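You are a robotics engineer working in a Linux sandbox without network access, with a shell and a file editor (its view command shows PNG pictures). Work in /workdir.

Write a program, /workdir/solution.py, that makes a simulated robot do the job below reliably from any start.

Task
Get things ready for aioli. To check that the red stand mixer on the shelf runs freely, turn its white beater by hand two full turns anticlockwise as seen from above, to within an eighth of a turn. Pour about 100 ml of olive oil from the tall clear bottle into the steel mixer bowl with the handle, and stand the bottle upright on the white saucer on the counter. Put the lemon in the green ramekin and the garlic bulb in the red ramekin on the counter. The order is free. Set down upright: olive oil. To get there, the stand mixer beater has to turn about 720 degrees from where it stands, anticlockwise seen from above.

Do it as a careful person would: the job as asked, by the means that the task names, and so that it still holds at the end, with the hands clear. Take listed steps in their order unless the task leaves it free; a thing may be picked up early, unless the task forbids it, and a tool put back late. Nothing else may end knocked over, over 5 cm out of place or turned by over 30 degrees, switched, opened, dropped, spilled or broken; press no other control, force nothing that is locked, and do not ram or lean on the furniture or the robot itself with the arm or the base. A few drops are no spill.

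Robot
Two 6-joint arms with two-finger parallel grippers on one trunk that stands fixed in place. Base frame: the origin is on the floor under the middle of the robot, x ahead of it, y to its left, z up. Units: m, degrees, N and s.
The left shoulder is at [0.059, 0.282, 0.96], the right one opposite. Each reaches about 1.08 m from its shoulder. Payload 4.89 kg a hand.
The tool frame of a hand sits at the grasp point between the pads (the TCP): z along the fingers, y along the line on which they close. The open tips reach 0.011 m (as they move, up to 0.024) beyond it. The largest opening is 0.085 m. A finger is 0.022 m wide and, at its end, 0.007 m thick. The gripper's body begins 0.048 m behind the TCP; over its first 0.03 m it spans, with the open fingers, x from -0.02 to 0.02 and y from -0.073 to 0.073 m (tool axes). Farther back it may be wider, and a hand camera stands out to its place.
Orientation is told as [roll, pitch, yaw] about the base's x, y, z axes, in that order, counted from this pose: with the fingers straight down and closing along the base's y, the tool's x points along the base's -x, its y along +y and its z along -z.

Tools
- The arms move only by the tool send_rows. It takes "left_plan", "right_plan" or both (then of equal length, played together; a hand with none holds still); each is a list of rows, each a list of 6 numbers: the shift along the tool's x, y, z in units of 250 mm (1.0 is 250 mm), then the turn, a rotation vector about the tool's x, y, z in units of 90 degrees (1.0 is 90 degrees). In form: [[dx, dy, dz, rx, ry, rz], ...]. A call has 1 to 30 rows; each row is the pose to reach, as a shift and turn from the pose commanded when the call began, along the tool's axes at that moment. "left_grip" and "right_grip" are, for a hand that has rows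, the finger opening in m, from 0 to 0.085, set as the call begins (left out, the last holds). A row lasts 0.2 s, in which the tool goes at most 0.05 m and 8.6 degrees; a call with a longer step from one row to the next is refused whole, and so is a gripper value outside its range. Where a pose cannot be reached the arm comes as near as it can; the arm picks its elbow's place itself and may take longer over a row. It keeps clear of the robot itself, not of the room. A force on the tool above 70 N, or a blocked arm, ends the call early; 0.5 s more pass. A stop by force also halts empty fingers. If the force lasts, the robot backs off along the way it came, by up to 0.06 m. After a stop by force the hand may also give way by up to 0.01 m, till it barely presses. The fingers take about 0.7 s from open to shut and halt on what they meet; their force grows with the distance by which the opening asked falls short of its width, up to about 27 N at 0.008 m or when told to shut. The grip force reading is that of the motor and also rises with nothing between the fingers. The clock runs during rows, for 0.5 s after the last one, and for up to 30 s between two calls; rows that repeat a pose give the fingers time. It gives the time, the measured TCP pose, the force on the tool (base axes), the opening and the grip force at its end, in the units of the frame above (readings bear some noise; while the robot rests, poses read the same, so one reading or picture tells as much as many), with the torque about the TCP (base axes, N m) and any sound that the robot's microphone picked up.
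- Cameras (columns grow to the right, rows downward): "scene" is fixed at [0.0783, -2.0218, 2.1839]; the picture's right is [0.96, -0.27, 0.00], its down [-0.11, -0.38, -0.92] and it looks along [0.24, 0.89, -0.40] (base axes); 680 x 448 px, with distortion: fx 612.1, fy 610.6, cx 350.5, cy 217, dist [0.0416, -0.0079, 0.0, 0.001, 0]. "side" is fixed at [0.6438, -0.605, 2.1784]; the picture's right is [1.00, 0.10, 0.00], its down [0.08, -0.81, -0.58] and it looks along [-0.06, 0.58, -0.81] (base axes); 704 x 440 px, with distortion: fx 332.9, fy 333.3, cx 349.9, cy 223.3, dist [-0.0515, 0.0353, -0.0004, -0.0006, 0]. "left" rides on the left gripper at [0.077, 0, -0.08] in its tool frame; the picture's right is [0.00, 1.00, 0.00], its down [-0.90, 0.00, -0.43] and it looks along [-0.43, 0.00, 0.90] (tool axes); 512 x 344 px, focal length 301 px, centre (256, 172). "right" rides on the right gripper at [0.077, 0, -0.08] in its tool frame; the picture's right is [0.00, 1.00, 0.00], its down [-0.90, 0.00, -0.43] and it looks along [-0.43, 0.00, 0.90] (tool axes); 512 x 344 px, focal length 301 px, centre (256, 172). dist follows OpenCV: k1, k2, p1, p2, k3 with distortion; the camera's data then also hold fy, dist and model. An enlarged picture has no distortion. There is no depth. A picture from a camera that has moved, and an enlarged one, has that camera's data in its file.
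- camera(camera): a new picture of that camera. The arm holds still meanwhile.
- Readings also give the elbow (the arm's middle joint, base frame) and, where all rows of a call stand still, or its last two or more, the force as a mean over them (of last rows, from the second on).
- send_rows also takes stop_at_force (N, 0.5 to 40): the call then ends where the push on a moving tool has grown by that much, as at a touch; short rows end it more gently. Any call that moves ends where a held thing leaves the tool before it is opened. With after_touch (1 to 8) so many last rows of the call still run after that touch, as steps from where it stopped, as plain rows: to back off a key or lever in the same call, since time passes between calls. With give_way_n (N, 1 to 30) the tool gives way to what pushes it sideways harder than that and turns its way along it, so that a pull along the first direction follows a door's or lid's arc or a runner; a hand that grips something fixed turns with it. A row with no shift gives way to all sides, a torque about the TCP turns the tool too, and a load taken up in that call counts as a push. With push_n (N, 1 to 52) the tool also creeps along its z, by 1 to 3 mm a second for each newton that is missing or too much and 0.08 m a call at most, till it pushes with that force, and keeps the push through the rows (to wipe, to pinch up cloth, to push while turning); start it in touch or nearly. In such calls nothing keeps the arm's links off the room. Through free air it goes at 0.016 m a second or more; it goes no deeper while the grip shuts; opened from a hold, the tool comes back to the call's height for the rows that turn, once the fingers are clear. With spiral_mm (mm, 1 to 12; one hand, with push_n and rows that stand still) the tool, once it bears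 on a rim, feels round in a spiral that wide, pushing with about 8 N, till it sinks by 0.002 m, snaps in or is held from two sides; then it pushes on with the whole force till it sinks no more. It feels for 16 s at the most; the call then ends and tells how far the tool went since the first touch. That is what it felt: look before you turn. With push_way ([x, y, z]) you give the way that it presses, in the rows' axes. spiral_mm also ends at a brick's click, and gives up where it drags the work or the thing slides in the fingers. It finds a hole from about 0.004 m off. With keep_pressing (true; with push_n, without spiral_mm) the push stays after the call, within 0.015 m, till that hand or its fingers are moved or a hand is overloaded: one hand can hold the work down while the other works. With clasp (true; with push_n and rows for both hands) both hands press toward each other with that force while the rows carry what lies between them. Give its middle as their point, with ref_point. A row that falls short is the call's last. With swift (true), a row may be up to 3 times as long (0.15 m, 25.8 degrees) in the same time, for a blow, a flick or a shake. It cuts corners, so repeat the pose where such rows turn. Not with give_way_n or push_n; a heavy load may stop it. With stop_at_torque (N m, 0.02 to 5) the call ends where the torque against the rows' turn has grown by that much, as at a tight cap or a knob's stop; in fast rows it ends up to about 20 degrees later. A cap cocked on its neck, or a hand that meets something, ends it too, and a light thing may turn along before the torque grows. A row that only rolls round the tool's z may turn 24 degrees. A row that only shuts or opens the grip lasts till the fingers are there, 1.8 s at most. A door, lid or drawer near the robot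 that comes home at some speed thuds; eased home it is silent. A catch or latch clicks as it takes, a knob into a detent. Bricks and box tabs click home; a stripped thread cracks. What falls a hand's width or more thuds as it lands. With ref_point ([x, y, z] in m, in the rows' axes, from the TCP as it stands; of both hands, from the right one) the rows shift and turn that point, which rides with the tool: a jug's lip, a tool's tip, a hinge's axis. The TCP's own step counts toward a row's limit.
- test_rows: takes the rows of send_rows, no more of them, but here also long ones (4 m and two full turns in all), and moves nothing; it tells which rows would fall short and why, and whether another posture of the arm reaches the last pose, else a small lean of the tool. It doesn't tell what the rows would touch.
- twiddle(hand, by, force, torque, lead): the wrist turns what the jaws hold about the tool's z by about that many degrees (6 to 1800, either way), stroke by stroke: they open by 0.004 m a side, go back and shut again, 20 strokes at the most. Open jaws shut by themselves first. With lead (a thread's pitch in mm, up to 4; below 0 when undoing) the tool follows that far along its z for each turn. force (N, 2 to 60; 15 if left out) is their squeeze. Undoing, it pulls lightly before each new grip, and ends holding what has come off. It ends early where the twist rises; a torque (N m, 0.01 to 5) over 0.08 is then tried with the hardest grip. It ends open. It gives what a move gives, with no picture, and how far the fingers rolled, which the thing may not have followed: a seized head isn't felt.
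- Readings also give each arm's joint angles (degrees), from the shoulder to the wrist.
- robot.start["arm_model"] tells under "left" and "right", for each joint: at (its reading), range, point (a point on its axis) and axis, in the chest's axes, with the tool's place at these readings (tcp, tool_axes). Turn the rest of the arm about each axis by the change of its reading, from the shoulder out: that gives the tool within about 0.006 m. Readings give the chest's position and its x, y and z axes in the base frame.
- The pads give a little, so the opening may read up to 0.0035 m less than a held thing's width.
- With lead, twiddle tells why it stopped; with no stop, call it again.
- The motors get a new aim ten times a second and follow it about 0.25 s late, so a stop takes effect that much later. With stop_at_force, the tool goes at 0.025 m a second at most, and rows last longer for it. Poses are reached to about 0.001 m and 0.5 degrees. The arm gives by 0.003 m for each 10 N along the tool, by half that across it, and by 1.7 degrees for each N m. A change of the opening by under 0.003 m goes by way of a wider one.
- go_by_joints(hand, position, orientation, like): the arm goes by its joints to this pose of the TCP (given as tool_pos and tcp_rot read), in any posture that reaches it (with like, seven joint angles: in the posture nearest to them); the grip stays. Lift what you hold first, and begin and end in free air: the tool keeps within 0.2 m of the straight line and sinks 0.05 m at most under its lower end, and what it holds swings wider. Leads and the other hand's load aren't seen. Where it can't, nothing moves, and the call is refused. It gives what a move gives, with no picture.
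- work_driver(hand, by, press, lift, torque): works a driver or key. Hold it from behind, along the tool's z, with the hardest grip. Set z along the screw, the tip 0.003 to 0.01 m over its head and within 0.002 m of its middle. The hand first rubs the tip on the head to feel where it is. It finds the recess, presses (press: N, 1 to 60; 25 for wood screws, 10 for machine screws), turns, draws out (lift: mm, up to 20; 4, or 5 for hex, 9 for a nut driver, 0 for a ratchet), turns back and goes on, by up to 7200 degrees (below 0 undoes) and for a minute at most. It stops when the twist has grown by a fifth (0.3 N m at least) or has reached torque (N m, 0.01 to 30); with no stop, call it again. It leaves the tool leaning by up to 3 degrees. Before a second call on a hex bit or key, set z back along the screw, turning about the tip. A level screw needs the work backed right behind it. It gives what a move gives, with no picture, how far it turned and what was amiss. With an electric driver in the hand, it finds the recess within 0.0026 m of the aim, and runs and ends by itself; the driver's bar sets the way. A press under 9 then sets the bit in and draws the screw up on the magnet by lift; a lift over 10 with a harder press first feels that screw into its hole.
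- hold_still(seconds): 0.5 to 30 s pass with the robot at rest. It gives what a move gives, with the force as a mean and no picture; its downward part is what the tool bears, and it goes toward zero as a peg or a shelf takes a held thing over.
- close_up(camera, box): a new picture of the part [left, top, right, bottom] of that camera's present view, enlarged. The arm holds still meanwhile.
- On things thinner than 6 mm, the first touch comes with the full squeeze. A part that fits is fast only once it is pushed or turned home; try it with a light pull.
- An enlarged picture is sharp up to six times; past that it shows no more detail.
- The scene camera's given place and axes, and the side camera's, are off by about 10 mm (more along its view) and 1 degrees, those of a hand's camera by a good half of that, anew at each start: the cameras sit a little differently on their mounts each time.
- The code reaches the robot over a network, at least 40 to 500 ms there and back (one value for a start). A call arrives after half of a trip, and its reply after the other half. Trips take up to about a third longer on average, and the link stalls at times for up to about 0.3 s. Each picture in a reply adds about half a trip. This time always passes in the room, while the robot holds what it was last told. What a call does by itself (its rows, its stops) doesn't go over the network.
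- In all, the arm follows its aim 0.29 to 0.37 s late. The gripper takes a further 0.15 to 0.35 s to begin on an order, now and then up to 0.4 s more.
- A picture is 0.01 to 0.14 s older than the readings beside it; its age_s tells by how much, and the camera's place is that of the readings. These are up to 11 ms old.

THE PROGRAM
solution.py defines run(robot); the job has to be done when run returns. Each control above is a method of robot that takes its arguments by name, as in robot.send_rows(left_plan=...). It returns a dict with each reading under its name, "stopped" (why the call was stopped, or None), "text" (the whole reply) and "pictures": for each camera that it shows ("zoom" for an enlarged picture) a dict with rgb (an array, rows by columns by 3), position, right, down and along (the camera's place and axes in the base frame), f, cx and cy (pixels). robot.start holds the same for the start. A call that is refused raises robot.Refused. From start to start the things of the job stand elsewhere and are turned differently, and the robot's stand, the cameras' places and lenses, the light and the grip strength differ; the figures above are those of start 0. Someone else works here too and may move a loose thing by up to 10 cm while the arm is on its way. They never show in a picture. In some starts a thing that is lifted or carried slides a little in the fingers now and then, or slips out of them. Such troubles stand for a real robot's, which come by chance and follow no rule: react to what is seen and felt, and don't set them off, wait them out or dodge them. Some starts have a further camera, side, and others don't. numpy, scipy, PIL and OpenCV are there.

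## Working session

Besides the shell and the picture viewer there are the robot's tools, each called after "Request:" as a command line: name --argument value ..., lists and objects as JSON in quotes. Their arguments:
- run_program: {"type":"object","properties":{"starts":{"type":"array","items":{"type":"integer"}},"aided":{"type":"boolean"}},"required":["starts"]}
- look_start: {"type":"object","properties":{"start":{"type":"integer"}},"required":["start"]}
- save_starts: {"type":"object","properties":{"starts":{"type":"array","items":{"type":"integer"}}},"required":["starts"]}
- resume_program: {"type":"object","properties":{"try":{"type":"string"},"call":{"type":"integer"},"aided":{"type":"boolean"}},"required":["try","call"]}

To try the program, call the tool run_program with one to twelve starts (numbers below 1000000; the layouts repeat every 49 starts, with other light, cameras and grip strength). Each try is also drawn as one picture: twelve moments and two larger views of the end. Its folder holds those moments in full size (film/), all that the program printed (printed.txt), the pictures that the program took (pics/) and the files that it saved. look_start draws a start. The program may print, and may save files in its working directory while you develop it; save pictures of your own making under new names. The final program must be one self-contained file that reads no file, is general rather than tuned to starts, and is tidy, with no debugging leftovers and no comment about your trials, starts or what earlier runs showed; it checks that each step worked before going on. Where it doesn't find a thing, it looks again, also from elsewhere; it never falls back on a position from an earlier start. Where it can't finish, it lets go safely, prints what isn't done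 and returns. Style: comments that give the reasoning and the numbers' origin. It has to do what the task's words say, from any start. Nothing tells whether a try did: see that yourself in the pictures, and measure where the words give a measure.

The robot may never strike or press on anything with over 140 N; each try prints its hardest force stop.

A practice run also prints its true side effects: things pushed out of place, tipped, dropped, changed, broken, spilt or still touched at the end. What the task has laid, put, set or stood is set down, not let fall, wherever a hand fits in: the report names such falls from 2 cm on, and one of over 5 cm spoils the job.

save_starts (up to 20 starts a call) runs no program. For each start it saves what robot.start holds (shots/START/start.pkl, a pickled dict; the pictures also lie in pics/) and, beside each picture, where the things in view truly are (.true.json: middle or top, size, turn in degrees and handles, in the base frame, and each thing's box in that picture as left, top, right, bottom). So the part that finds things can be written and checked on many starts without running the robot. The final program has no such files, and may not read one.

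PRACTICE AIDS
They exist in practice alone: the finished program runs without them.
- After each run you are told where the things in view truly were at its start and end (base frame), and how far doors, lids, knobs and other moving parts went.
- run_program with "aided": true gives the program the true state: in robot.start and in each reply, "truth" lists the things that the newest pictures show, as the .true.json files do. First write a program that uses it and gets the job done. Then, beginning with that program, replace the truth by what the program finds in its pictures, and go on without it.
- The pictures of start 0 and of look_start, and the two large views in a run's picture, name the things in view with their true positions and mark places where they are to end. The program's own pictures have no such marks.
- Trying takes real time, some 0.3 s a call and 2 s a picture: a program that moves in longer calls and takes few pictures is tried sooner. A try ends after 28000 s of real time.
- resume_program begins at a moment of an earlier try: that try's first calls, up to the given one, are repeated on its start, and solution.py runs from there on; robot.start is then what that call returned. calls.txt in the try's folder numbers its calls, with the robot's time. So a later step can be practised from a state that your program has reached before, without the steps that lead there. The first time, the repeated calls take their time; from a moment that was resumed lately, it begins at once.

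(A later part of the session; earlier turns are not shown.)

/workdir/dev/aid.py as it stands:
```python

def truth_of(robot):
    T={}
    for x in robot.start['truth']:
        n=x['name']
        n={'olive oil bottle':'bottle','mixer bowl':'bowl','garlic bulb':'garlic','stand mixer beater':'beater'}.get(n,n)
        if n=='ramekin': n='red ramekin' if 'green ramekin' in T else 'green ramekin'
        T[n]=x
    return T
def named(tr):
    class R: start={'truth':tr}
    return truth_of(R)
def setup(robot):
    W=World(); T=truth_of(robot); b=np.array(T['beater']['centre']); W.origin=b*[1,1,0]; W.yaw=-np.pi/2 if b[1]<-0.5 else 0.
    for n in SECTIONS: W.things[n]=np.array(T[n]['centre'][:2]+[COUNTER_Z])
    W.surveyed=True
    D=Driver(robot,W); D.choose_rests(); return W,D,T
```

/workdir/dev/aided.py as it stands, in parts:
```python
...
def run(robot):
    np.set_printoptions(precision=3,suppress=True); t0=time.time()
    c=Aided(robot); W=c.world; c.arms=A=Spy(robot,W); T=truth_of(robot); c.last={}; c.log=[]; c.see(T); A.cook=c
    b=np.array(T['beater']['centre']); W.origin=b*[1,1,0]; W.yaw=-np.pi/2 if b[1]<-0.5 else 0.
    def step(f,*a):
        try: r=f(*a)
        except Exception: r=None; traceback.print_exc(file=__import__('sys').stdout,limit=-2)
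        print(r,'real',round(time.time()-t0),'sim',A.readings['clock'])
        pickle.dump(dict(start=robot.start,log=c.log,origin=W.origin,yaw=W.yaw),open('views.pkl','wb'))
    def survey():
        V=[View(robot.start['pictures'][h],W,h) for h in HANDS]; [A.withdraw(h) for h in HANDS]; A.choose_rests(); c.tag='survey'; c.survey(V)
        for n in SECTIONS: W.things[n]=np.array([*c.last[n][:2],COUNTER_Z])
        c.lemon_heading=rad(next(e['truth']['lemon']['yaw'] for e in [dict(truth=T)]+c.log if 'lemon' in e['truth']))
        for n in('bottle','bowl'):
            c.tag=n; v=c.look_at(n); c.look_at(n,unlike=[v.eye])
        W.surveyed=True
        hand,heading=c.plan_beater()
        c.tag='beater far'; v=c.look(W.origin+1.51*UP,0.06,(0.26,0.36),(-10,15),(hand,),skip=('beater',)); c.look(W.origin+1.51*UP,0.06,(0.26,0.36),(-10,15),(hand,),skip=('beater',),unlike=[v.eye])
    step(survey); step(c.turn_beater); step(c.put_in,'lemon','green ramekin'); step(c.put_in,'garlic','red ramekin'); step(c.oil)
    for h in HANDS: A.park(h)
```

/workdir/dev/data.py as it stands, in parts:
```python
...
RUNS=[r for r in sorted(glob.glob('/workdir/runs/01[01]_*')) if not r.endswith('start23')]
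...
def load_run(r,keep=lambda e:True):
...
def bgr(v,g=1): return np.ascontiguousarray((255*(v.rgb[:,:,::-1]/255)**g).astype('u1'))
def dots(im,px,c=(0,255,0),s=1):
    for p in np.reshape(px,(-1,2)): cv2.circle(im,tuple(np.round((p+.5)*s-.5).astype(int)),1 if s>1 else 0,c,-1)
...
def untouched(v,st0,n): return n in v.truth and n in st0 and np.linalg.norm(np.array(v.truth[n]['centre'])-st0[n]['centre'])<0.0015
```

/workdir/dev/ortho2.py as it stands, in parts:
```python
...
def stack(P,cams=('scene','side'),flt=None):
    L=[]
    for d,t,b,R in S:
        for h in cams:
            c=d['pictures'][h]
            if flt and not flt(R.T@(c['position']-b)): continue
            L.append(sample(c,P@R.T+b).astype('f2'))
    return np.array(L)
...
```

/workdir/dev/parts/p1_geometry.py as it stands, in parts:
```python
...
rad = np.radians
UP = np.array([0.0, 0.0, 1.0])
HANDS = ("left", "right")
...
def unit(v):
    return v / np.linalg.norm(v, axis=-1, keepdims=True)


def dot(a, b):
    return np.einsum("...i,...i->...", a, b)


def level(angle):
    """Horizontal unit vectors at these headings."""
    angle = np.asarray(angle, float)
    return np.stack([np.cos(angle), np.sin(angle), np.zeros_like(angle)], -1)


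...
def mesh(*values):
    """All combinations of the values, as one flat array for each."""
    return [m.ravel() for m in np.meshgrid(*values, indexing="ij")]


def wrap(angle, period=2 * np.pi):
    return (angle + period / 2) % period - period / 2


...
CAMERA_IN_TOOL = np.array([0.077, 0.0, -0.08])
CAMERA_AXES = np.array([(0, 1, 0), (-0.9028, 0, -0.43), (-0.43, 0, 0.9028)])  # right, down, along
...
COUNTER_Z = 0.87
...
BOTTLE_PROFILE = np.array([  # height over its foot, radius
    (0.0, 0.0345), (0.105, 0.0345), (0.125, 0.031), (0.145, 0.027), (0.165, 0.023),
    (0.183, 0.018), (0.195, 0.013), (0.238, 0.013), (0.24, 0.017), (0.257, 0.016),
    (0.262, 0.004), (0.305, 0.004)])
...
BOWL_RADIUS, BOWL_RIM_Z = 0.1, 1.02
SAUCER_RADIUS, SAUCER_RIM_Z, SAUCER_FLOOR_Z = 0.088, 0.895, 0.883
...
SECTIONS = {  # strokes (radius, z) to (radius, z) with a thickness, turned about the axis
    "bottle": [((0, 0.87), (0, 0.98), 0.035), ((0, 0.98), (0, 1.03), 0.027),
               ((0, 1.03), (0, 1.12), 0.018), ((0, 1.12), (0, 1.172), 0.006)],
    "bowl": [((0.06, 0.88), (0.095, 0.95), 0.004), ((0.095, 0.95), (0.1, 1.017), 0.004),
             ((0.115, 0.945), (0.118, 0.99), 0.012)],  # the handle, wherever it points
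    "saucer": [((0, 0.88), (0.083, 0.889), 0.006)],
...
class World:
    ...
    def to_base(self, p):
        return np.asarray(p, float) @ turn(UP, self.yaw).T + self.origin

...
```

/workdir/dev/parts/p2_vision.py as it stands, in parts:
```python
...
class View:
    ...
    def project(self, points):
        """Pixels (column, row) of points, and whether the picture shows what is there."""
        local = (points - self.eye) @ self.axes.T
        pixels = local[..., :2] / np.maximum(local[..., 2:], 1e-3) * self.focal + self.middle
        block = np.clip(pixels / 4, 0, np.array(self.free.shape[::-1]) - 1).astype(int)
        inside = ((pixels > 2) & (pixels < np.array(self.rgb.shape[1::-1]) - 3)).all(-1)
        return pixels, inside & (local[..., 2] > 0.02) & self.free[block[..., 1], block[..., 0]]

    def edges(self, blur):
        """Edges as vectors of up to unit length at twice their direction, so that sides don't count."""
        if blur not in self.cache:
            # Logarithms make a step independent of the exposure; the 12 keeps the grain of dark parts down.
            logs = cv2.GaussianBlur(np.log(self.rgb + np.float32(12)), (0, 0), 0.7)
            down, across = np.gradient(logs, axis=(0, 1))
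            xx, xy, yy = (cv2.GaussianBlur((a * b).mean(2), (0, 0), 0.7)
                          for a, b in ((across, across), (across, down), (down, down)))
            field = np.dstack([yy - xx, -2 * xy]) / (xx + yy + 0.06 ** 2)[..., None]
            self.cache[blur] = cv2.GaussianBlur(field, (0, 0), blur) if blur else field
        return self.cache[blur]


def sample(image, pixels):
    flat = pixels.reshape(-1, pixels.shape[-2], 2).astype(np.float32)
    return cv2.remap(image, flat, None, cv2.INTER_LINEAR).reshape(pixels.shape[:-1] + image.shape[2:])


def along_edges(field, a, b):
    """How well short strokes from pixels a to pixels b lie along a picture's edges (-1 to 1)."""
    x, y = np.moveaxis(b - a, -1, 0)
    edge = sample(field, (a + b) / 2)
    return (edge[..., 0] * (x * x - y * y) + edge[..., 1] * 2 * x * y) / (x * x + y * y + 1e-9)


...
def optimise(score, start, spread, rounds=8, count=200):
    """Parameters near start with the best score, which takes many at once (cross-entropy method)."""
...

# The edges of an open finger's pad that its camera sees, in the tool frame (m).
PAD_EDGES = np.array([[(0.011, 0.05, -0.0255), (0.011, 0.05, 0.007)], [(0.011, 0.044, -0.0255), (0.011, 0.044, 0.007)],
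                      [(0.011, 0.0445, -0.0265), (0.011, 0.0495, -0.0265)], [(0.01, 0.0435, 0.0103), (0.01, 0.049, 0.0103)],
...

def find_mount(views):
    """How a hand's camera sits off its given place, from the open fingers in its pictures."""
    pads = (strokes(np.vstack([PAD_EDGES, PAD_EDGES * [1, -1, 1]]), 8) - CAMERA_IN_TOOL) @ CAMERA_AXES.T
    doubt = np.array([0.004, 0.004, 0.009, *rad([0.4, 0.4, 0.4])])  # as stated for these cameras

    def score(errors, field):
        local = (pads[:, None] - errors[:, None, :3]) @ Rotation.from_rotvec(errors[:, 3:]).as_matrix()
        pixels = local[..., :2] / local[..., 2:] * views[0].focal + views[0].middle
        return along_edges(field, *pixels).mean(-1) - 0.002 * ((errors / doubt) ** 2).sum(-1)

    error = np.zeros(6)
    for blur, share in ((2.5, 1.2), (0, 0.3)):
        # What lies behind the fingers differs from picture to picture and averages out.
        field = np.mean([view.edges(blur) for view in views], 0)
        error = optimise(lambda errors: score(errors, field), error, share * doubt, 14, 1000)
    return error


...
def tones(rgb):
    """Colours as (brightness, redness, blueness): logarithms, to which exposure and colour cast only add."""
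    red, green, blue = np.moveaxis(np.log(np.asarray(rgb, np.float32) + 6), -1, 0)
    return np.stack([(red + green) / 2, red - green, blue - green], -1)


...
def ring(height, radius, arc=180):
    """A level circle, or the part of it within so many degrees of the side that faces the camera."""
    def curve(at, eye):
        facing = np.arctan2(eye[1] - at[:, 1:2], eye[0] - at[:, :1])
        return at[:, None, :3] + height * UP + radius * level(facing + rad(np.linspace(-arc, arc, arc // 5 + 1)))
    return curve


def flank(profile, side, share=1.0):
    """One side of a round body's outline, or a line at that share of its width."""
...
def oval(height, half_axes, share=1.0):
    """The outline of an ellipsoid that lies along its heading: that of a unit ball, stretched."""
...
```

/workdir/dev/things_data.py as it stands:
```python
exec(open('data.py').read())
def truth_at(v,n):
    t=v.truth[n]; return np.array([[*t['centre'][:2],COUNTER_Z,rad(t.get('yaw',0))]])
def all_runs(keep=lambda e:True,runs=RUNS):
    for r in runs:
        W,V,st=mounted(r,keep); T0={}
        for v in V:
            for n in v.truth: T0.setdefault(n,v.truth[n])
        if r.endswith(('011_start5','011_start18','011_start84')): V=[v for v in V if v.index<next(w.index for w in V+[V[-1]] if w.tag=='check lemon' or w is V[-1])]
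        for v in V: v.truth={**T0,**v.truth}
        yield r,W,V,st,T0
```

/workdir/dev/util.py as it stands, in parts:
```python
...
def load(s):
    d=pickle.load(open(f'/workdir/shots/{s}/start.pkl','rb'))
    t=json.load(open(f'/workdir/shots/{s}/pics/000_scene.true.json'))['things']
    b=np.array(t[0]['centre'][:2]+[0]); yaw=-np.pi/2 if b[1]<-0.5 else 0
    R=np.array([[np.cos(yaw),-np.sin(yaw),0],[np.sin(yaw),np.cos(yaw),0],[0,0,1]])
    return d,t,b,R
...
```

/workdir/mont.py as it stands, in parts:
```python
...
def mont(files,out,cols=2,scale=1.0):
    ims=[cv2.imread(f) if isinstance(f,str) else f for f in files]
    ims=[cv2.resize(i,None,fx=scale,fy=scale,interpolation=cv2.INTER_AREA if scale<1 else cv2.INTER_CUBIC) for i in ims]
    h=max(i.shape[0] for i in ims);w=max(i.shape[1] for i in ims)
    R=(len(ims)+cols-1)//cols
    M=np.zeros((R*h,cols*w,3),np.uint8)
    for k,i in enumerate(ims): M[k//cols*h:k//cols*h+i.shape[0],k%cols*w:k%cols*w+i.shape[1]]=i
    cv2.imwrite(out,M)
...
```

View /tmp/a.png

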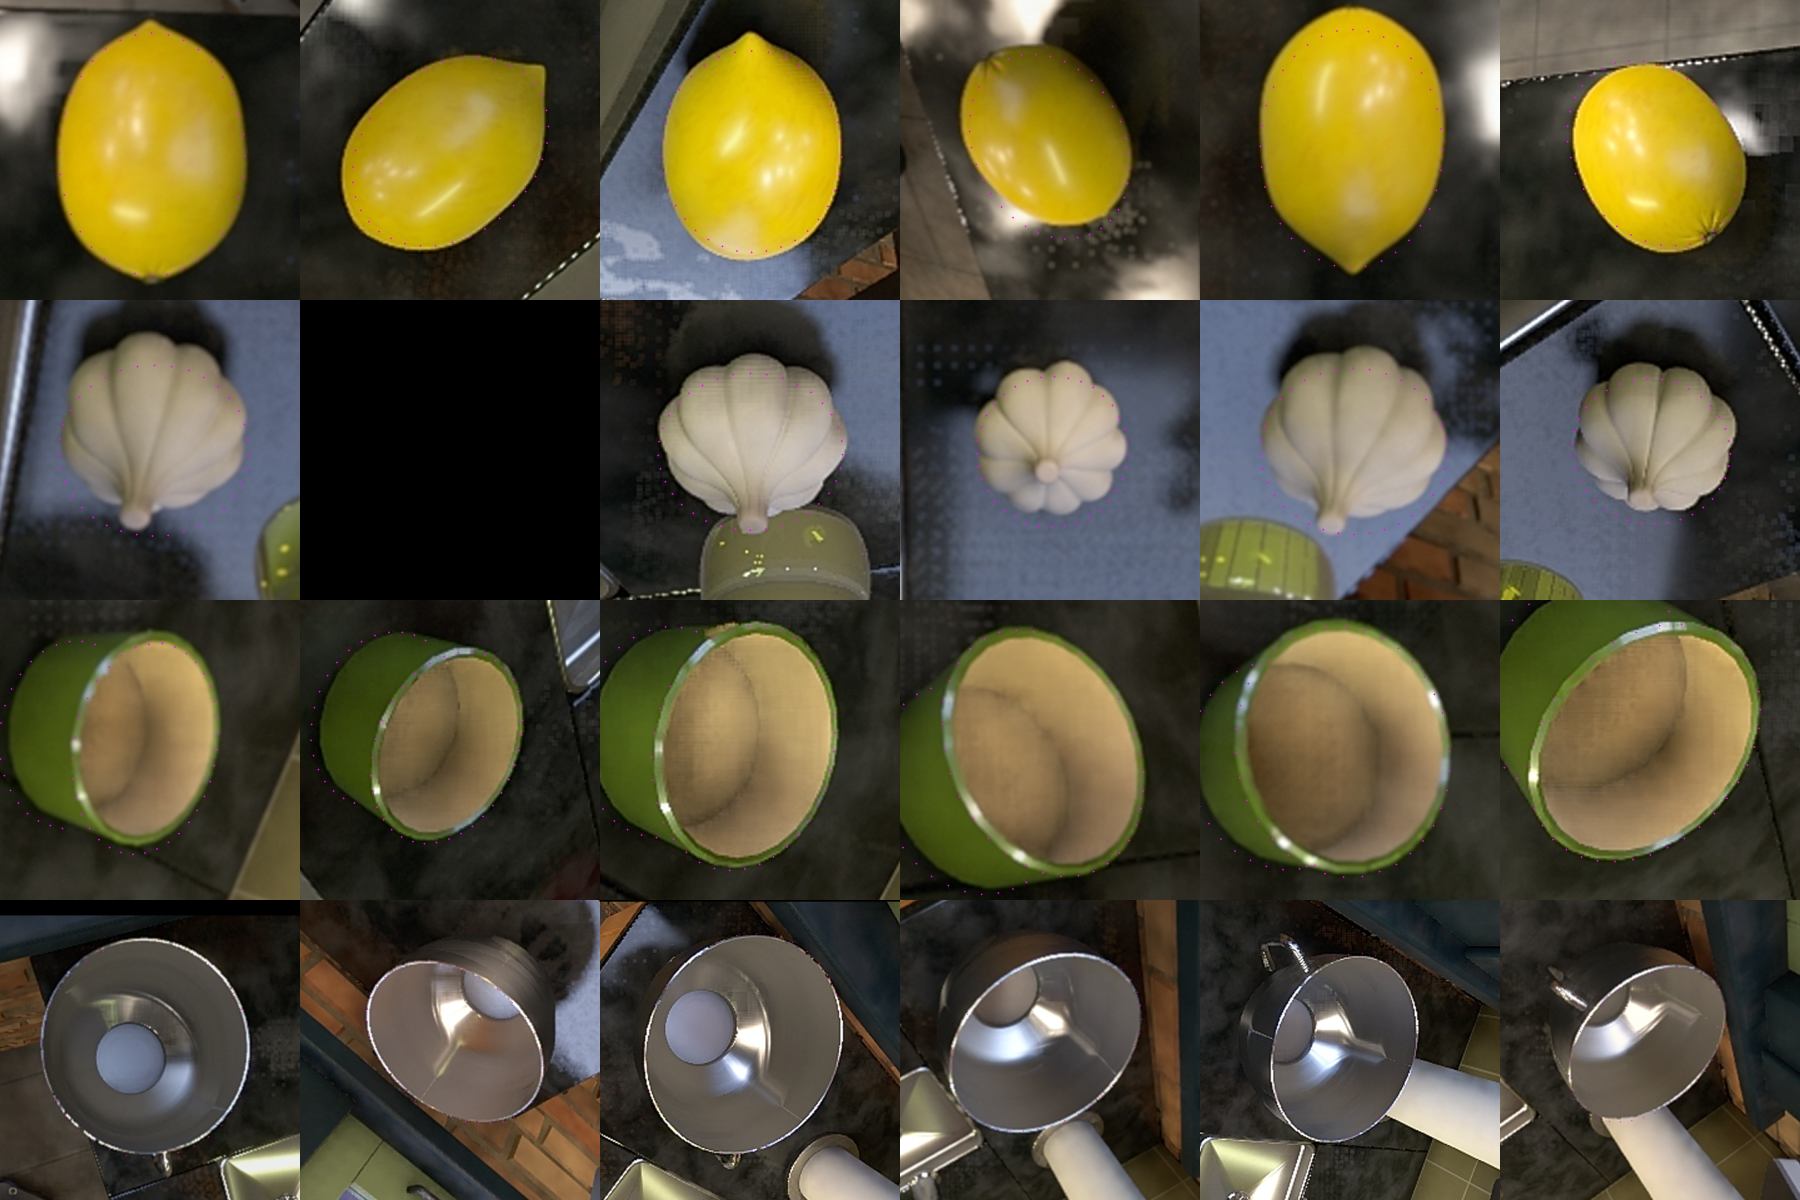

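```bash
cd /workdir/dev; python3 - <<'E'
s=open('things_data.py').read()
s=s.replace("return np.array([[*t['centre'][:2],COUNTER_Z,rad(t.get('yaw',0))]])","y=rad(t.get('yaw',0)); return np.array([[*(np.array([*t['centre'][:2],COUNTER_Z])-(n=='bowl')*0.0185*level(y)),y]])")
open('things_data.py','w').write(s)
exec(s)
D={}
for r,W,V,st,T0 in all_runs():
    for v in V:
        for n in SECTIONS:
            if v.tag.startswith(n) and untouched(v,T0,n): D.setdefault(n,[]).append((v,truth_at(v,n)))
def es(n,c,blur=0.8):
    a=[]
    for v,at in D[n]:
        P=c(at,v.eye); px,ok=v.project(np.nan_to_num(P)); ok=ok[:,1:]&ok[:,:-1]
        if ok.sum()>6: a.append(along_edges(v.edges(blur),px[:,:-1],px[:,1:])[ok].mean())
    return np.mean(a)
for n,f,x0 in(('garlic',lambda x:oval(x[0],np.array([x[1],x[1],x[2]])),[.015,.027,.018]),('lemon',lambda x:oval(x[0],np.array([x[1],x[2],x[3]])),[.0285,.04,.029,.0285]),
   ('green ramekin',lambda x:ring(*x),[.052,.042]),('red ramekin',lambda x:ring(*x,90),[.003,.043]),('saucer',lambda x:ring(*x),[.025,.088]),('bowl',lambda x:ring(*x),[.15,.099]),('bottle',lambda x:ring(*x,80),[.003,.032])):
    x0=np.array(x0); r=optimize.minimize(lambda x:-es(n,f(x)),x0,method='Nelder-Mead',options=dict(initial_simplex=np.vstack([x0,x0+0.002*np.eye(len(x0))]),xatol=1e-4,fatol=1e-3)); print(n,(r.x*1000).round(1),-r.fun)
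BP=BOTTLE_PROFILE[:2]+[[0.015,0],[0,0]]
for n,lab,c in(('lemon','in',oval(.0285,np.array([.04,.029,.0285]),.75)),('garlic','in',oval(.016,np.array([.027,.027,.018]),.7)),('garlic','out',oval(.016,np.array([.027,.027,.018]),1.35)),('saucer','in',ring(.022,.07)),
    ('green ramekin','wall',ring(.028,.045,50)),('green ramekin','rim',ring(.051,.0445)),('red ramekin','wall',ring(.028,.045,50)),('red ramekin','rim',ring(.051,.0445)),('green ramekin','in',ring(.052,.033)),('red ramekin','in',ring(.052,.033)),
    ('bowl','in',ring(.15,.085)),('bowl','out',ring(.15,.115)),('bottle','in',flank(BP,1,.6)),('bottle','out',flank(BP,1,1.35))):
    a=[]
    for v,at in D[n]:
        px,ok=v.project(np.nan_to_num(c(at,v.eye))); a+=list(tones(sample(cv2.GaussianBlur(v.rgb,(0,0),1),px))[ok])
    print(n,lab,*np.percentile(a,[10,50,90],axis=0).T)
E
```

```text
garlic [13.8 28.4 22.5] 0.531099363870216
lemon [27.1 37.  28.9 33.9] 0.6056007236182408
green ramekin [51.  46.1] 0.7371176925692374
red ramekin [ 3.8 44.5] 0.6058217096435191
saucer [23.1 88.6] 0.7717494073864635
bowl [147.9 100.3] 0.7883254864062508
bottle [ 1.3 34.7] 0.6182056693597178
lemon in [4.845 5.181 5.457] [0.144 0.198 0.243] [-3.226 -2.36  -1.132]
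garlic in [4.644 5.002 5.282] [0.036 0.077 0.111] [-0.262 -0.143  0.   ]
garlic out [2.773 3.604 4.627] [-0.122 -0.058  0.097] [-0.182  0.051  0.24 ]
saucer in [5.03  5.393 5.565] [0.    0.032 0.066] [-0.133 -0.076  0.   ]
green ramekin wall [3.695 3.972 4.201] [-0.28  -0.23  -0.183] [-1.609 -1.332 -0.941]
green ramekin rim [3.937 4.463 4.952] [-0.228 -0.131  0.027] [-1.231 -0.76  -0.211]
red ramekin wall [3.168 3.598 4.115] [0.681 1.724 2.29 ] [-0.239 -0.054  0.099]
red ramekin rim [3.72  4.25  4.913] [0.391 1.231 1.863] [-0.401 -0.156  0.123]
green ramekin in [4.349 4.7   5.026] [0.188 0.228 0.269] [-0.61  -0.492 -0.358]
red ramekin in [4.162 4.725 5.085] [0.182 0.237 0.318] [-0.609 -0.505 -0.36 ]
bowl in [3.828 4.219 4.503] [0.021 0.083 0.143] [-0.171 -0.074  0.04 ]
bowl out [2.706 3.45  4.316] [-0.105  0.098  0.414] [-0.531 -0.182  0.049]
bottle in [4.343 4.59  4.972] [-0.012  0.051  0.099] [-0.506 -0.359 -0.228]
bottle out [3.157 3.783 4.74 ] [-0.095  0.051  0.165] [-0.363 -0.118  0.19 ]
```

```bash
cd /workdir/dev; cat >> parts/p2_vision.py <<'E'


# The least and the most of each tone, as measured in pictures of these things.
YELLOW, WHITE = [(4.7, 0.08, -4), (6, 0.28, -1.1)], [(4.7, 0.0, -0.26), (6, 0.12, 0.02)]
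GREEN, RED = [(3.4, -0.4, -2.5), (5, -0.15, -0.7)], [(3, 0.75, -0.4), (5.2, 4, 0.3)]
BEIGE, STEEL = [(4.1, 0.17, -0.65), (5.3, 0.33, -0.34)], [(3.8, 0.0, -0.2), (5.5, 0.15, 0.06)]
OIL = [(4.3, -0.02, -0.55), (5.1, 0.11, -0.23)]
EDGE = None
LEMON, GARLIC = (0.0285, (0.039, 0.029, 0.029)), (0.0155, (0.028, 0.028, 0.021))
BELLY = [(0.015, 0.0345), (0.105, 0.0345)]


def ramekin(colour):
    return [(ring(0.052, 0.046), EDGE, 0.2), (ring(0.052, 0.042), EDGE, 0.2), (ring(0.004, 0.0445, 80), EDGE, 0.1),
            (ring(0.03, 0.045, 60), colour, 0.2), (ring(0.051, 0.0445), colour, 0.2), (ring(0.052, 0.035), BEIGE, 0.2)]


LOOKS = {  # curve, what lies along it, weight (below 0 where that colour should have ended)
    "saucer": [(ring(0.024, SAUCER_RADIUS), EDGE, 0.5), (ring(0.022, 0.073), WHITE, 0.35),
               (ring(0.013, 0.035), WHITE, 0.15), (ring(0.024, 0.105), WHITE, -0.4)],
    "lemon": [(oval(*LEMON), EDGE, 0.4), (oval(*LEMON, 0.8), YELLOW, 0.4), (oval(*LEMON, 0.4), YELLOW, 0.2),
              (oval(*LEMON, 1.25), YELLOW, -0.4)],
    "green ramekin": ramekin(GREEN),
    "red ramekin": ramekin(RED),
    "garlic": [(oval(*GARLIC), EDGE, 0.5), (oval(*GARLIC, 0.8), WHITE, 0.4), (oval(*GARLIC, 0.4), WHITE, 0.25),
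               (oval(*GARLIC, 1.25), WHITE, -0.35), (oval(*GARLIC, 1.7), WHITE, -0.2)],
    "bowl": [(ring(0.149, BOWL_RADIUS), EDGE, 0.9), (ring(0.149, 0.088), STEEL, 0.2), (ring(0.149, 0.112), STEEL, -0.1)],
    "bottle": [(ring(0.002, 0.034, 80), EDGE, 0.2)] + [
        part for side in (1, -1) for part in (
            (flank(BOTTLE_PROFILE[:6], side), EDGE, 0.3), (flank(BELLY, side, 0.6), OIL, 0.2),
            (flank(BELLY, side, 1.35), OIL, -0.15))]}


def likeness(name, view, at, slack):
    """How much the picture looks like the thing at each place (up to about 1), and the share of it in view.

    slack is how far off (m) the places may be.
    """
    blur = int(np.clip(0.6 * slack * view.focal[0] / np.linalg.norm(at[:, :3].mean(0) - view.eye), 0, 4))
    total, shown, whole = 0, 0, 0
    for curve, what, weight in LOOKS[name]:
        pixels, seen = view.project(np.nan_to_num(curve(at, view.eye), nan=9))
        if what is EDGE:
            seen = seen[:, 1:] & seen[:, :-1]
            value = along_edges(view.edges(blur), pixels[:, :-1], pixels[:, 1:]) * (1 + 0.25 * blur)
        else:
            value = sample(view.share(what), pixels)
        total += weight * (value * seen).mean(1)
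        shown += max(weight, 0) * seen.mean(1)
        whole += max(weight, 0)
    return total, shown / whole


def find_thing(name, views, places):
    """(likeness, place) of a thing in these pictures. places (x, y, z) to try lie some 10 mm apart."""
    def score(at, slack):
        totals, shares = np.sum([likeness(name, view, at, slack) for view in views], 0)
        return totals / (shares + 0.15)  # a glimpse proves less than a full view

    at = np.column_stack([places, np.zeros(len(places))])
    rough = np.concatenate([score(part, 0.005) for part in np.array_split(at, len(at) // 1000 + 1)])
    results = []
    for _ in range(3):
        best = at[np.argmax(rough)]
        rough[np.linalg.norm(at - best, axis=1) < 0.03] = -1
        free = [0, 1, 3] if name == "lemon" else [0, 1]
        for slack, spread in ((0.004, [0.006, 0.006, 0, 1.0]), (0.0015, [0.002, 0.002, 0, 0.2])):
            def moved(steps, start=best):
                return start + steps @ np.eye(4)[free]
            best = moved(optimise(lambda steps: score(moved(steps), slack), np.zeros(len(free)),
                                  np.take(spread, free), 5, 60))
        results.append((score(best[None], 0.0015)[0], best))
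    return max(results, key=lambda result: result[0])
E
python3 - <<'E'
s=open('/workdir/dev/parts/p2_vision.py').read()
s=s.replace('''        return self.cache[blur]


def sample''','''        return self.cache[blur]

    def share(self, colour):
        """For each pixel, from 0 to 1, how well it keeps within a colour's least and most tones."""
        key = tuple(colour)
        if key not in self.cache:
            seen = tones(cv2.GaussianBlur(self.rgb, (0, 0), 1))
            beyond = (seen - np.clip(seen, *np.float32(colour))) / np.float32([0.3, 0.05, 0.12])
            self.cache[key] = cv2.GaussianBlur(np.exp(-dot(beyond, beyond)), (0, 0), 1)
        return self.cache[key]


def sample''')
open('/workdir/dev/parts/p2_vision.py','w').write(s)
E
cat > /tmp/glob.py <<'E'
exec(open('things_data.py').read())
def grid(W):
    u,v=mesh(np.arange(-0.41,0.24,0.01),np.arange(-1.1,0.28,0.01)); return W.to_base(np.stack([u,v,0*u+COUNTER_Z],-1))
for r,W,V,st,T0 in all_runs(lambda e:e['tag']=='survey',RUNS[int(sys.argv[1])::2]):
    P=grid(W); out=[]; t0=time.time()
    for n in LOOKS:
        sc,at=find_thing(n,V,P); V[0].truth=T0; tr=truth_at(V[0],n)[0]; e=np.linalg.norm(at[:2]-tr[:2])
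        Q=P[np.linalg.norm(P-tr[:3],axis=1)>0.06]; s2,a2=find_thing(n,V,Q)
        out.append(f"{n[:3]} {e*1000:.0f} {sc:.2f}/{s2:.2f}")
    print(r[-7:],' | '.join(out),round(time.time()-t0),flush=True)
E
export OMP_NUM_THREADS=1 OPENBLAS_NUM_THREADS=1; python3 - 0 < /tmp/glob.py & python3 - 1 < /tmp/glob.py; wait
```

```text
_start1 sau 5 0.84/0.29 | lem 5 0.87/0.20 | gre 6 0.69/0.42 | red 2 0.67/0.48 | gar 4 0.97/0.40 | bow 4 0.68/0.31 | bot 3 0.70/0.37 43
start35 sau 2 0.89/0.33 | lem 1 0.68/0.30 | gre 2 0.66/0.52 | red 3 0.76/0.47 | gar 2 0.94/0.48 | bow 4 0.84/0.28 | bot 2 0.92/0.48 62
_start9 sau 3 0.87/0.27 | lem 3 0.81/0.26 | gre 3 0.69/0.38 | red 1 0.64/0.49 | gar 2 0.86/0.60 | bow 1 0.79/0.27 | bot 2 0.71/0.55 48
start11 sau 6 0.75/0.30 | lem 4 0.81/0.16 | gre 7 0.41/0.33 | red 5 0.54/0.29 | gar 1 0.63/0.45 | bow 3 0.89/0.32 | bot 7 0.72/0.50 41
start18 sau 1 0.79/0.31 | lem 2 0.84/0.17 | gre 2 0.71/0.47 | red 3 0.73/0.50 | gar 3 0.86/0.49 | bow 1 0.91/0.50 | bot 1 0.69/0.54 42
_start2 sau 2 0.88/0.32 | lem 7 0.87/0.17 | gre 2 0.63/0.52 | red 3 0.77/0.43 | gar 1 0.93/0.42 | bow 1 0.88/0.26 | bot 2 0.77/0.37 50
_start3 sau 3 0.88/0.37 | lem 5 0.85/0.21 | gre 1 0.61/0.48 | red 3 0.77/0.44 | gar 1 0.91/0.45 | bow 1 0.92/0.42 | bot 3 0.69/0.44 26
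start44 sau 1 0.83/0.31 | lem 1 0.85/0.19 | gre 3 0.68/0.47 | red 2 0.74/0.48 | gar 2 0.89/0.54 | bow 2 0.79/0.41 | bot 5 0.55/0.40 24
_start4 sau 4 0.85/0.28 | lem 6 0.84/0.17 | gre 4 0.66/0.41 | red 3 0.67/0.44 | gar 1 0.50/0.42 | bow 0 0.78/0.27 | bot 4 0.83/0.38 31
_start5 sau 5 0.78/0.34 | lem 3 0.76/0.23 | gre 4 0.64/0.48 | red 8 0.74/0.40 | gar 4 0.92/0.55 | bow 3 0.92/0.45 | bot 3 0.70/0.56 38
start58 sau 4 0.86/0.30 | lem 2 0.80/0.17 | gre 2 0.73/0.41 | red 1 0.69/0.54 | gar 1 0.90/0.44 | bow 1 0.79/0.28 | bot 1 0.84/0.51 44
_start7 sau 4 0.76/0.28 | lem 1 0.81/0.18 | gre 1 0.68/0.51 | red 3 0.80/0.45 | gar 3 0.92/0.56 | bow 0 0.82/0.30 | bot 5 0.76/0.46 23
_start8 sau 1 0.86/0.34 | lem 4 0.83/0.16 | gre 1 0.77/0.49 | red 2 0.78/0.50 | gar 4 0.80/0.60 | bow 0 0.90/0.28 | bot 3 0.83/0.47 27
start84 sau 4 0.86/0.35 | lem 6 0.77/0.24 | gre 6 0.47/0.46 | red 6 0.79/0.33 | gar 4 0.87/0.49 | bow 3 0.85/0.34 | bot 2 0.92/0.45 21
```

```bash
cd /workdir/dev; python3 - <<'E'
s=open('/workdir/dev/parts/p2_vision.py').read()
a=s.index('def ramekin'); b=s.index('LOOKS = {')
s=s[:a]+'''def ramekin(colour, wrong):
    wall, rim = ring(0.03, 0.045, 60), ring(0.051, 0.0445)
    return [(ring(0.052, 0.046), EDGE, 0.2), (ring(0.052, 0.042), EDGE, 0.2), (ring(0.004, 0.0445, 80), EDGE, 0.1),
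            (wall, colour, 0.25), (rim, colour, 0.25), (ring(0.052, 0.035), BEIGE, 0.2), (wall, wrong, -0.3), (rim, wrong, -0.3)]


'''+s[b:]
s=s.replace('ramekin(GREEN)','ramekin(GREEN, RED)').replace('ramekin(RED)','ramekin(RED, GREEN)')
open('/workdir/dev/parts/p2_vision.py','w').write(s)
E
cat > /tmp/loc.py <<'E'
exec(open('things_data.py').read())
R=[]
x,y=mesh(*[np.arange(-0.13,0.131,0.01)]*2); disc=np.stack([x,y,0*x],-1)[np.hypot(x,y)<0.13]+[0.003,0.004,0]
for r,W,V,st,T0 in all_runs(runs=RUNS[int(sys.argv[1])::2]):
    for v in V:
        for n in LOOKS:
            if (v.tag.startswith(n) or v.tag=='watch '+n) and untouched(v,T0,n):
                tr=truth_at(v,n)[0]; sc,at=find_thing(n,[v],tr[:3]+disc); s2,a2=find_thing(n,[v],tr[:3]+disc[np.linalg.norm(disc,axis=1)>0.05])
                if np.linalg.norm(a2[:2]-tr[:2])<0.02: s2=0
                R.append(dict(run=r[-11:],i=v.index,tag=v.tag,n=n,sc=sc,s2=s2,e=at[:3]-tr[:3],dh=wrap(at[3]-tr[3],np.pi),tr=tr,eye=v.eye,axes=v.axes,share=likeness(n,v,tr[None],0.001)[1][0]))
        v.cache={}
pickle.dump(R,open(f'/tmp/loc{sys.argv[1]}.pkl','wb'))
E
cat > /tmp/locr.py <<'E'
exec(open('data.py').read())
R=sum([pickle.load(open(f'/tmp/loc{i}.pkl','rb')) for i in (0,1)],[])
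for t in sorted({r['tag'] for r in R}):
    X=[r for r in R if r['tag']==t]; e=np.array([np.linalg.norm(r['e'])*1000 for r in X])
    al=np.array([r['e']@unit((r['tr'][:3]-r['eye'])*[1,1,0])*1000 for r in X])
    print(f'{t:20}',len(X),'err',np.percentile(e,[50,90,100]).round(1),'away',np.median(al).round(1),'score',np.percentile([r['sc'] for r in X],[0,10,50]).round(2),'false',np.percentile([r['s2'] for r in X],[50,90,100]).round(2), np.degrees(np.abs([r['dh'] for r in X])).round() if 'lemon' in t else '')
for r in R:
    if np.linalg.norm(r['e'])>0.007 or r['sc']<0.5: print(r['run'],r['i'],r['tag'],(r['e']*1000).round(),round(r['sc'],2),round(r['s2'],2),'share',round(r['share'],2))
E
export OMP_NUM_THREADS=1 OPENBLAS_NUM_THREADS=1; python3 - 0 < /tmp/loc.py & python3 - 1 < /tmp/loc.py; wait; python3 - < /tmp/locr.py
```

```text
bottle               39 err [3.4 5.6 7.4] away -1.9 score [0.64 0.71 0.81] false [0.59 0.7  0.79] 
bottle near          11 err [  2.5   4.7 124.1] away -1.2 score [0.56 0.57 0.63] false [0.48 0.58 0.59] 
bowl                 39 err [2.9 5.3 6.6] away -0.5 score [0.75 0.78 0.84] false [0.26 0.3  0.38] 
garlic               11 err [2.2 3.4 4.8] away -0.7 score [0.7  0.76 0.85] false [0.49 0.55 0.57] 
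garlic near          11 err [1.2 2.5 5. ] away -0.8 score [0.77 0.79 0.82] false [0.5  0.61 0.62] 
green ramekin        14 err [1.7 2.4 4.6] away 0.1 score [0.66 0.8  0.86] false [0.14 0.22 0.27] 
green ramekin near   11 err [ 1.2  5.1 97.4] away -0.7 score [0.19 0.68 0.85] false [0.24 0.26 0.34] 
lemon                14 err [2.7 4.6 5.3] away -0.3 score [0.57 0.71 0.8 ] false [0.14 0.33 0.35] [ 2. 12.  2. 10.  2.  1.  2.  2.  8. 21.  4.  1.  7.  1.]
lemon near           14 err [3.4 5.7 6.7] away 0.1 score [0.64 0.7  0.84] false [0.16 0.28 0.39] [ 3.  3. 22.  1.  3.  3.  2.  3.  4.  5.  0. 10.  3.  1.]
red ramekin          11 err [1.5 2.9 4. ] away 0.8 score [0.76 0.85 0.91] false [0.19 0.3  0.31] 
red ramekin near     8 err [1.3 3.3 3.9] away -1.2 score [0.69 0.8  0.97] false [0.21 0.27 0.27] 
saucer               11 err [3.  4.3 5. ] away -0.6 score [0.77 0.77 0.82] false [0.25 0.41 0.44] 
watch bowl           7 err [3.3 5.7 5.7] away -0.8 score [0.72 0.76 0.81] false [0.29 0.32 0.33] 
watch saucer         7 err [4.1 6.6 8.5] away -4.0 score [0.57 0.69 0.8 ] false [0.   0.4  0.47] 
/011_start8 35 bottle near [-120.  -31.    0.] 0.58 0.58 share 0.94
011_start11 5 bottle [-7. -1.  0.] 0.77 0.44 share 1.0
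011_start11 40 watch saucer [-7.  5.  0.] 0.78 0 share 0.82
/011_start2 24 green ramekin near [-42.  88.   0.] 0.19 0.19 share 0.0
```

```bash
cd /workdir/dev; cat > /tmp/bias.py <<'E'
exec(open('things_data.py').read())
out=[]
for r,W,V,st,T0 in all_runs(runs=RUNS[int(sys.argv[1])::2]):
    for h in HANDS:
        items=[]
        for v in V:
            if v.hand!=h or v.tag=='start': continue
            A=[];B=[]
            for n in ('saucer','green ramekin','red ramekin','bowl','bottle'):
                if n in v.shown and untouched(v,T0,n):
                    for c,what,w in LOOKS[n]:
                        if what is EDGE:
                            P=np.nan_to_num(c(truth_at(v,n),v.eye),nan=9)[0]; ok=v.project(P)[1]; ok=ok[1:]&ok[:-1]; A+=list(P[:-1][ok]); B+=list(P[1:][ok])
            if len(A)>20: items.append((v,(np.array([A,B])-v.given[0])@v.given[1].T))
        if len(items)<6: continue
        def score(E,blur):
            t=0
            for v,P in items:
                l=(P[:,None]-E[:,None,:3])@Rotation.from_rotvec(E[:,3:]).as_matrix(); t=t+along_edges(v.edges(blur),*(l[...,:2]/l[...,2:]*v.focal+v.middle)).sum(-1)
            return t
        e=optimise(lambda E:score(E,2),W.mounts[h],[.002,.002,.003,.005,.005,.005],8,200); e=optimise(lambda E:score(E,0),e,[.001,.001,.002,.003,.003,.003],10,200)
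        k=np.array([1000]*3+[57.3]*3); print(r[-8:],h[0],len(items),(e*k).round(1),((W.mounts[h]-e)*k).round(2))
        out.append((e,W.mounts[h],np.mean([v.edges(0) for v in V if v.hand==h and v.opening>.084 and not v.loaded],0)))
    for v in V: v.cache={}
pickle.dump(out,open(f'/tmp/bias{sys.argv[1]}.pkl','wb'))
E
export OMP_NUM_THREADS=1 OPENBLAS_NUM_THREADS=1; python3 - 0 < /tmp/bias.py & python3 - 1 < /tmp/bias.py; wait
```

```text
_start35 r 18 [-1.  -6.3  4.  -0.2 -0.8 -0.1] [-1.84  0.29 -0.24  0.14  0.39  0.  ]
_start11 l 9 [ 1.4  3.3  3.8 -0.  -0.  -0.1] [ 0.22 -0.31 -1.05  0.63 -0.01  0.06]
_start11 r 17 [-5.9  9.8  2.5 -0.4 -0.1  0.3] [ 0.19 -2.42 -1.45  0.31  0.06 -0.06]
1_start2 l 9 [-0.4 -5.6  9.6  0.3  0.1 -0.2] [ 0.87 -0.64  0.03 -0.13 -0.1   0.09]
1_start2 r 19 [ 1.9  1.7 -5.7  0.3 -0.6  0.4] [-0.56  0.39 -0.67  0.29  0.28 -0.07]
1_start4 l 11 [-1.  -0.1 13.8  0.6 -0.3  0.3] [-0.7  -0.7   0.65 -0.39  0.17 -0.15]
1_start4 r 11 [ 2.7 -2.8 -1.5 -0.  -0.1 -0.2] [ 0.44  0.84 -1.26  0.58 -0.06 -0.02]
1_start5 l 6 [ 3.6 -3.8 -7.  -0.3  0.2  0.1] [ 0.78  0.21 -0.78  0.6   0.   -0.06]
1_start7 l 7 [  0.    2.1 -13.5  -0.6   0.5  -0.2] [ 0.6   0.13  0.67  0.45 -0.23  0.12]
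1_start7 r 18 [ 0.9  2.4  2.   0.2  0.3 -0.6] [ 0.57  0.12 -1.05  0.33 -0.07 -0.01]
_start84 r 10 [ 3.6 -2.4 -6.9 -0.1  0.3 -0.4] [ 1.06  1.25 -0.13  0.48 -0.26 -0.09]
0_start1 l 9 [ 0.1 -3.7 -0.1  0.1 -0.9  0.4] [-1.74  0.63 -2.5   0.4   0.54 -0.23]
0_start9 l 16 [ 0.1 -3.1  5.8  0.1 -0.4 -0.5] [ 0.4   1.04 -0.77  0.59 -0.1   0.04]
_start18 l 7 [ 3.1 -0.1  9.   0.   0.  -0.1] [-0.88  2.32 -2.38  0.53  0.02  0.05]
1_start3 l 7 [ 3.7 -6.1 21.3  0.2  0.1  0. ] [-0.2   1.22 -2.12  0.08 -0.01  0.09]
1_start3 r 15 [ 5.5 -0.4 -8.5 -0.1 -0.1  0.4] [-0.75  0.69 -1.69  0.47  0.22  0.1 ]
_start44 l 12 [-1.9 -0.9 -2.5 -0.  -0.2 -0.2] [ 0.37  1.09 -1.67  0.58 -0.06  0.06]
_start44 r 12 [ 4.3  3.3 -0.4 -0.1  0.5  0.4] [ 0.39  0.55 -0.99  0.36 -0.06 -0.16]
_start58 l 20 [2.4 1.4 4.4 0.4 0.2 0.3] [-0.53  0.2  -0.79  0.25  0.08  0.01]
_start58 r 7 [ 2.3  5.1  6.2 -0.   0.1  0. ] [ 0.31  1.13 -0.94  0.54 -0.13  0.16]
1_start8 l 14 [-0.9 -0.1 -6.8  0.3  0.7  0.2] [ 0.49 -0.69 -0.66  0.24 -0.26  0.13]
1_start8 r 15 [ 2.  -4.1 -7.7  0.2 -0.2  0.2] [-0.41  0.86 -0.89  0.29  0.12  0.05]
```

```bash
cd /workdir/dev; python3 - <<'E'
exec(open('data.py').read())
O=sum([pickle.load(open(f'/tmp/bias{i}.pkl','rb')) for i in (0,1)],[])
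v=load_run(RUNS[0],lambda e:False)[1][0]
b=np.mean([f-e for e,f,_ in O],0); b[[0,4,5]]=0; print(b*[1000,1000,1000,57.3,57.3,57.3])
P=((((PAD_EDGES-CAMERA_IN_TOOL)@CAMERA_AXES.T)-b[:3])@Rotation.from_rotvec(b[3:]).as_matrix())@np.linalg.inv(CAMERA_AXES.T)+CAMERA_IN_TOOL
print((P*1000).round(1).tolist())
E
```

```text
[ 0.     0.372 -0.939  0.347  0.     0.   ]
[[[10.6, 50.0, -24.9], [10.4, 50.0, 7.6]], [[10.6, 44.0, -24.9], [10.4, 44.0, 7.6]], [[10.6, 44.5, -25.9], [10.6, 49.5, -25.9]], [[9.4, 43.5, 10.9], [9.4, 49.0, 10.9]], [[6.4, 42.5, 11.6], [-7.6, 42.5, 11.5]], [[-11.6, 42.5, 6.5], [-11.4, 42.5, -19.5]]]
```

```bash
cd /workdir/dev; python3 - <<'E'
s=open('parts/p2_vision.py').read()
a=s.index('PAD_EDGES = '); b=s.index('def find_mount')
s=s[:a]+'''PAD_EDGES = 0.001 * np.array([
    [(10.5, 50, -25), (10.5, 50, 7.6)], [(10.5, 44, -25), (10.5, 44, 7.6)], [(10.6, 44.5, -25.9), (10.6, 49.5, -25.9)],
    [(9.4, 43.5, 10.9), (9.4, 49, 10.9)], [(6.4, 42.5, 11.6), (-7.6, 42.5, 11.5)], [(-11.5, 42.5, 6.5), (-11.5, 42.5, -19.5)]])


'''+s[b:]
s=s.replace("pad that its camera sees, in the tool frame (m)","pad that its camera sees, in the tool frame")
s=s.replace('''

# The least and the most of each tone''','''

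def wire(corners, aside):
    """A line beside a wire that is bent at these corners (along the heading, height) in an upright plane."""
    length = np.concatenate([[0], np.cumsum(np.linalg.norm(np.diff(corners, axis=0), axis=1))])
    out, height = (np.interp(np.arange(0, length[-1], 0.006), length, c)[:, None] for c in np.transpose(corners))

    def curve(at, eye):
        middle = at[:, None, :3] + out * level(at[:, 3:]) + height * UP
        return middle + aside * unit(np.cross(np.gradient(middle, axis=1), middle - eye))
    return curve


# The least and the most of each tone''')
open('parts/p2_vision.py','w').write(s)
E
rm /tmp/mount_*; python3 - <<'E'
exec(open('things_data.py').read())
D=[]
for r,W,V,st,T0 in all_runs(lambda e:e['tag'] in('survey','beater','beater far','bottle','bowl','lemon','green ramekin')):
    for v in V:
        if v.tag.startswith('beater') and 'beater' in v.shown: D.append((v,np.array([[*W.origin,W.yaw+rad(90+v.truth['beater']['now'])]]),r))
print(len(D))
def frame(x): 
    half=[(0,x[0]),(x[1],x[2]),(x[3],x[4]),(x[5],x[6]),(x[7],x[8]),(0,x[9])]; return half+[(-a,b) for a,b in half[-2::-1]]
def es(x,DD):
    a=[]
    for v,at,r in DD:
        for s in(1,-1):
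            px,ok=v.project(wire(frame(x),s*x[10])(at,v.eye)); ok=ok[:,1:]&ok[:,:-1]; a.append(along_edges(v.edges(0),px[:,:-1],px[:,1:])[ok].mean())
    return np.mean(a)
x0=np.array([1.555,.045,1.553,.052,1.545,.051,1.495,.03,1.468,1.454,.0045])
r=optimize.minimize(lambda x:-es(x,D[::3]),x0,method='Nelder-Mead',options=dict(initial_simplex=np.vstack([x0,x0+0.003*np.eye(len(x0))]),xatol=2e-4,fatol=1e-3,maxfev=700,adaptive=True)); x=r.x; print(x.round(4).tolist(),-r.fun)
for off in(0,.011,-.011):
    a=[]
    for v,at,_ in D:
        px,ok=v.project(wire(frame(x),off)(at,v.eye)); a+=list(tones(sample(cv2.GaussianBlur(v.rgb,(0,0),1),px))[ok])
    print(off,*np.percentile(a,[5,50,95],axis=0).T)
ims=[]
for v,at,_ in D[::7][:8]:
    im=cv2.resize(bgr(v),None,fx=2,fy=2,interpolation=cv2.INTER_CUBIC); p=v.project(wire(frame(x),0)(at,v.eye))[0]; dots(im,p,(255,0,0),2); c=(p[0].mean(0)*2).astype(int)+200; im=cv2.copyMakeBorder(im,200,200,200,200,0); ims.append(im[c[1]-180:c[1]+180,c[0]-180:c[0]+180])
mont(ims,'/tmp/a.png',4)
E
```

```text
100
[1.5656, 0.0443, 1.56, 0.0547, 1.5458, 0.0494, 1.4927, 0.018, 1.4686, 1.457, 0.0041] 0.8387644492787385
0 [5.004 5.361 5.549] [-0.015  0.023  0.076] [-0.069  0.015  0.077]
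0.011 [2.954 4.094 5.293] [-0.03   0.07   0.818] [-0.657  0.     0.148]
-0.011 [2.835 4.007 4.727] [-0.03   0.388  1.061] [-0.693 -0.03   0.16 ]
```

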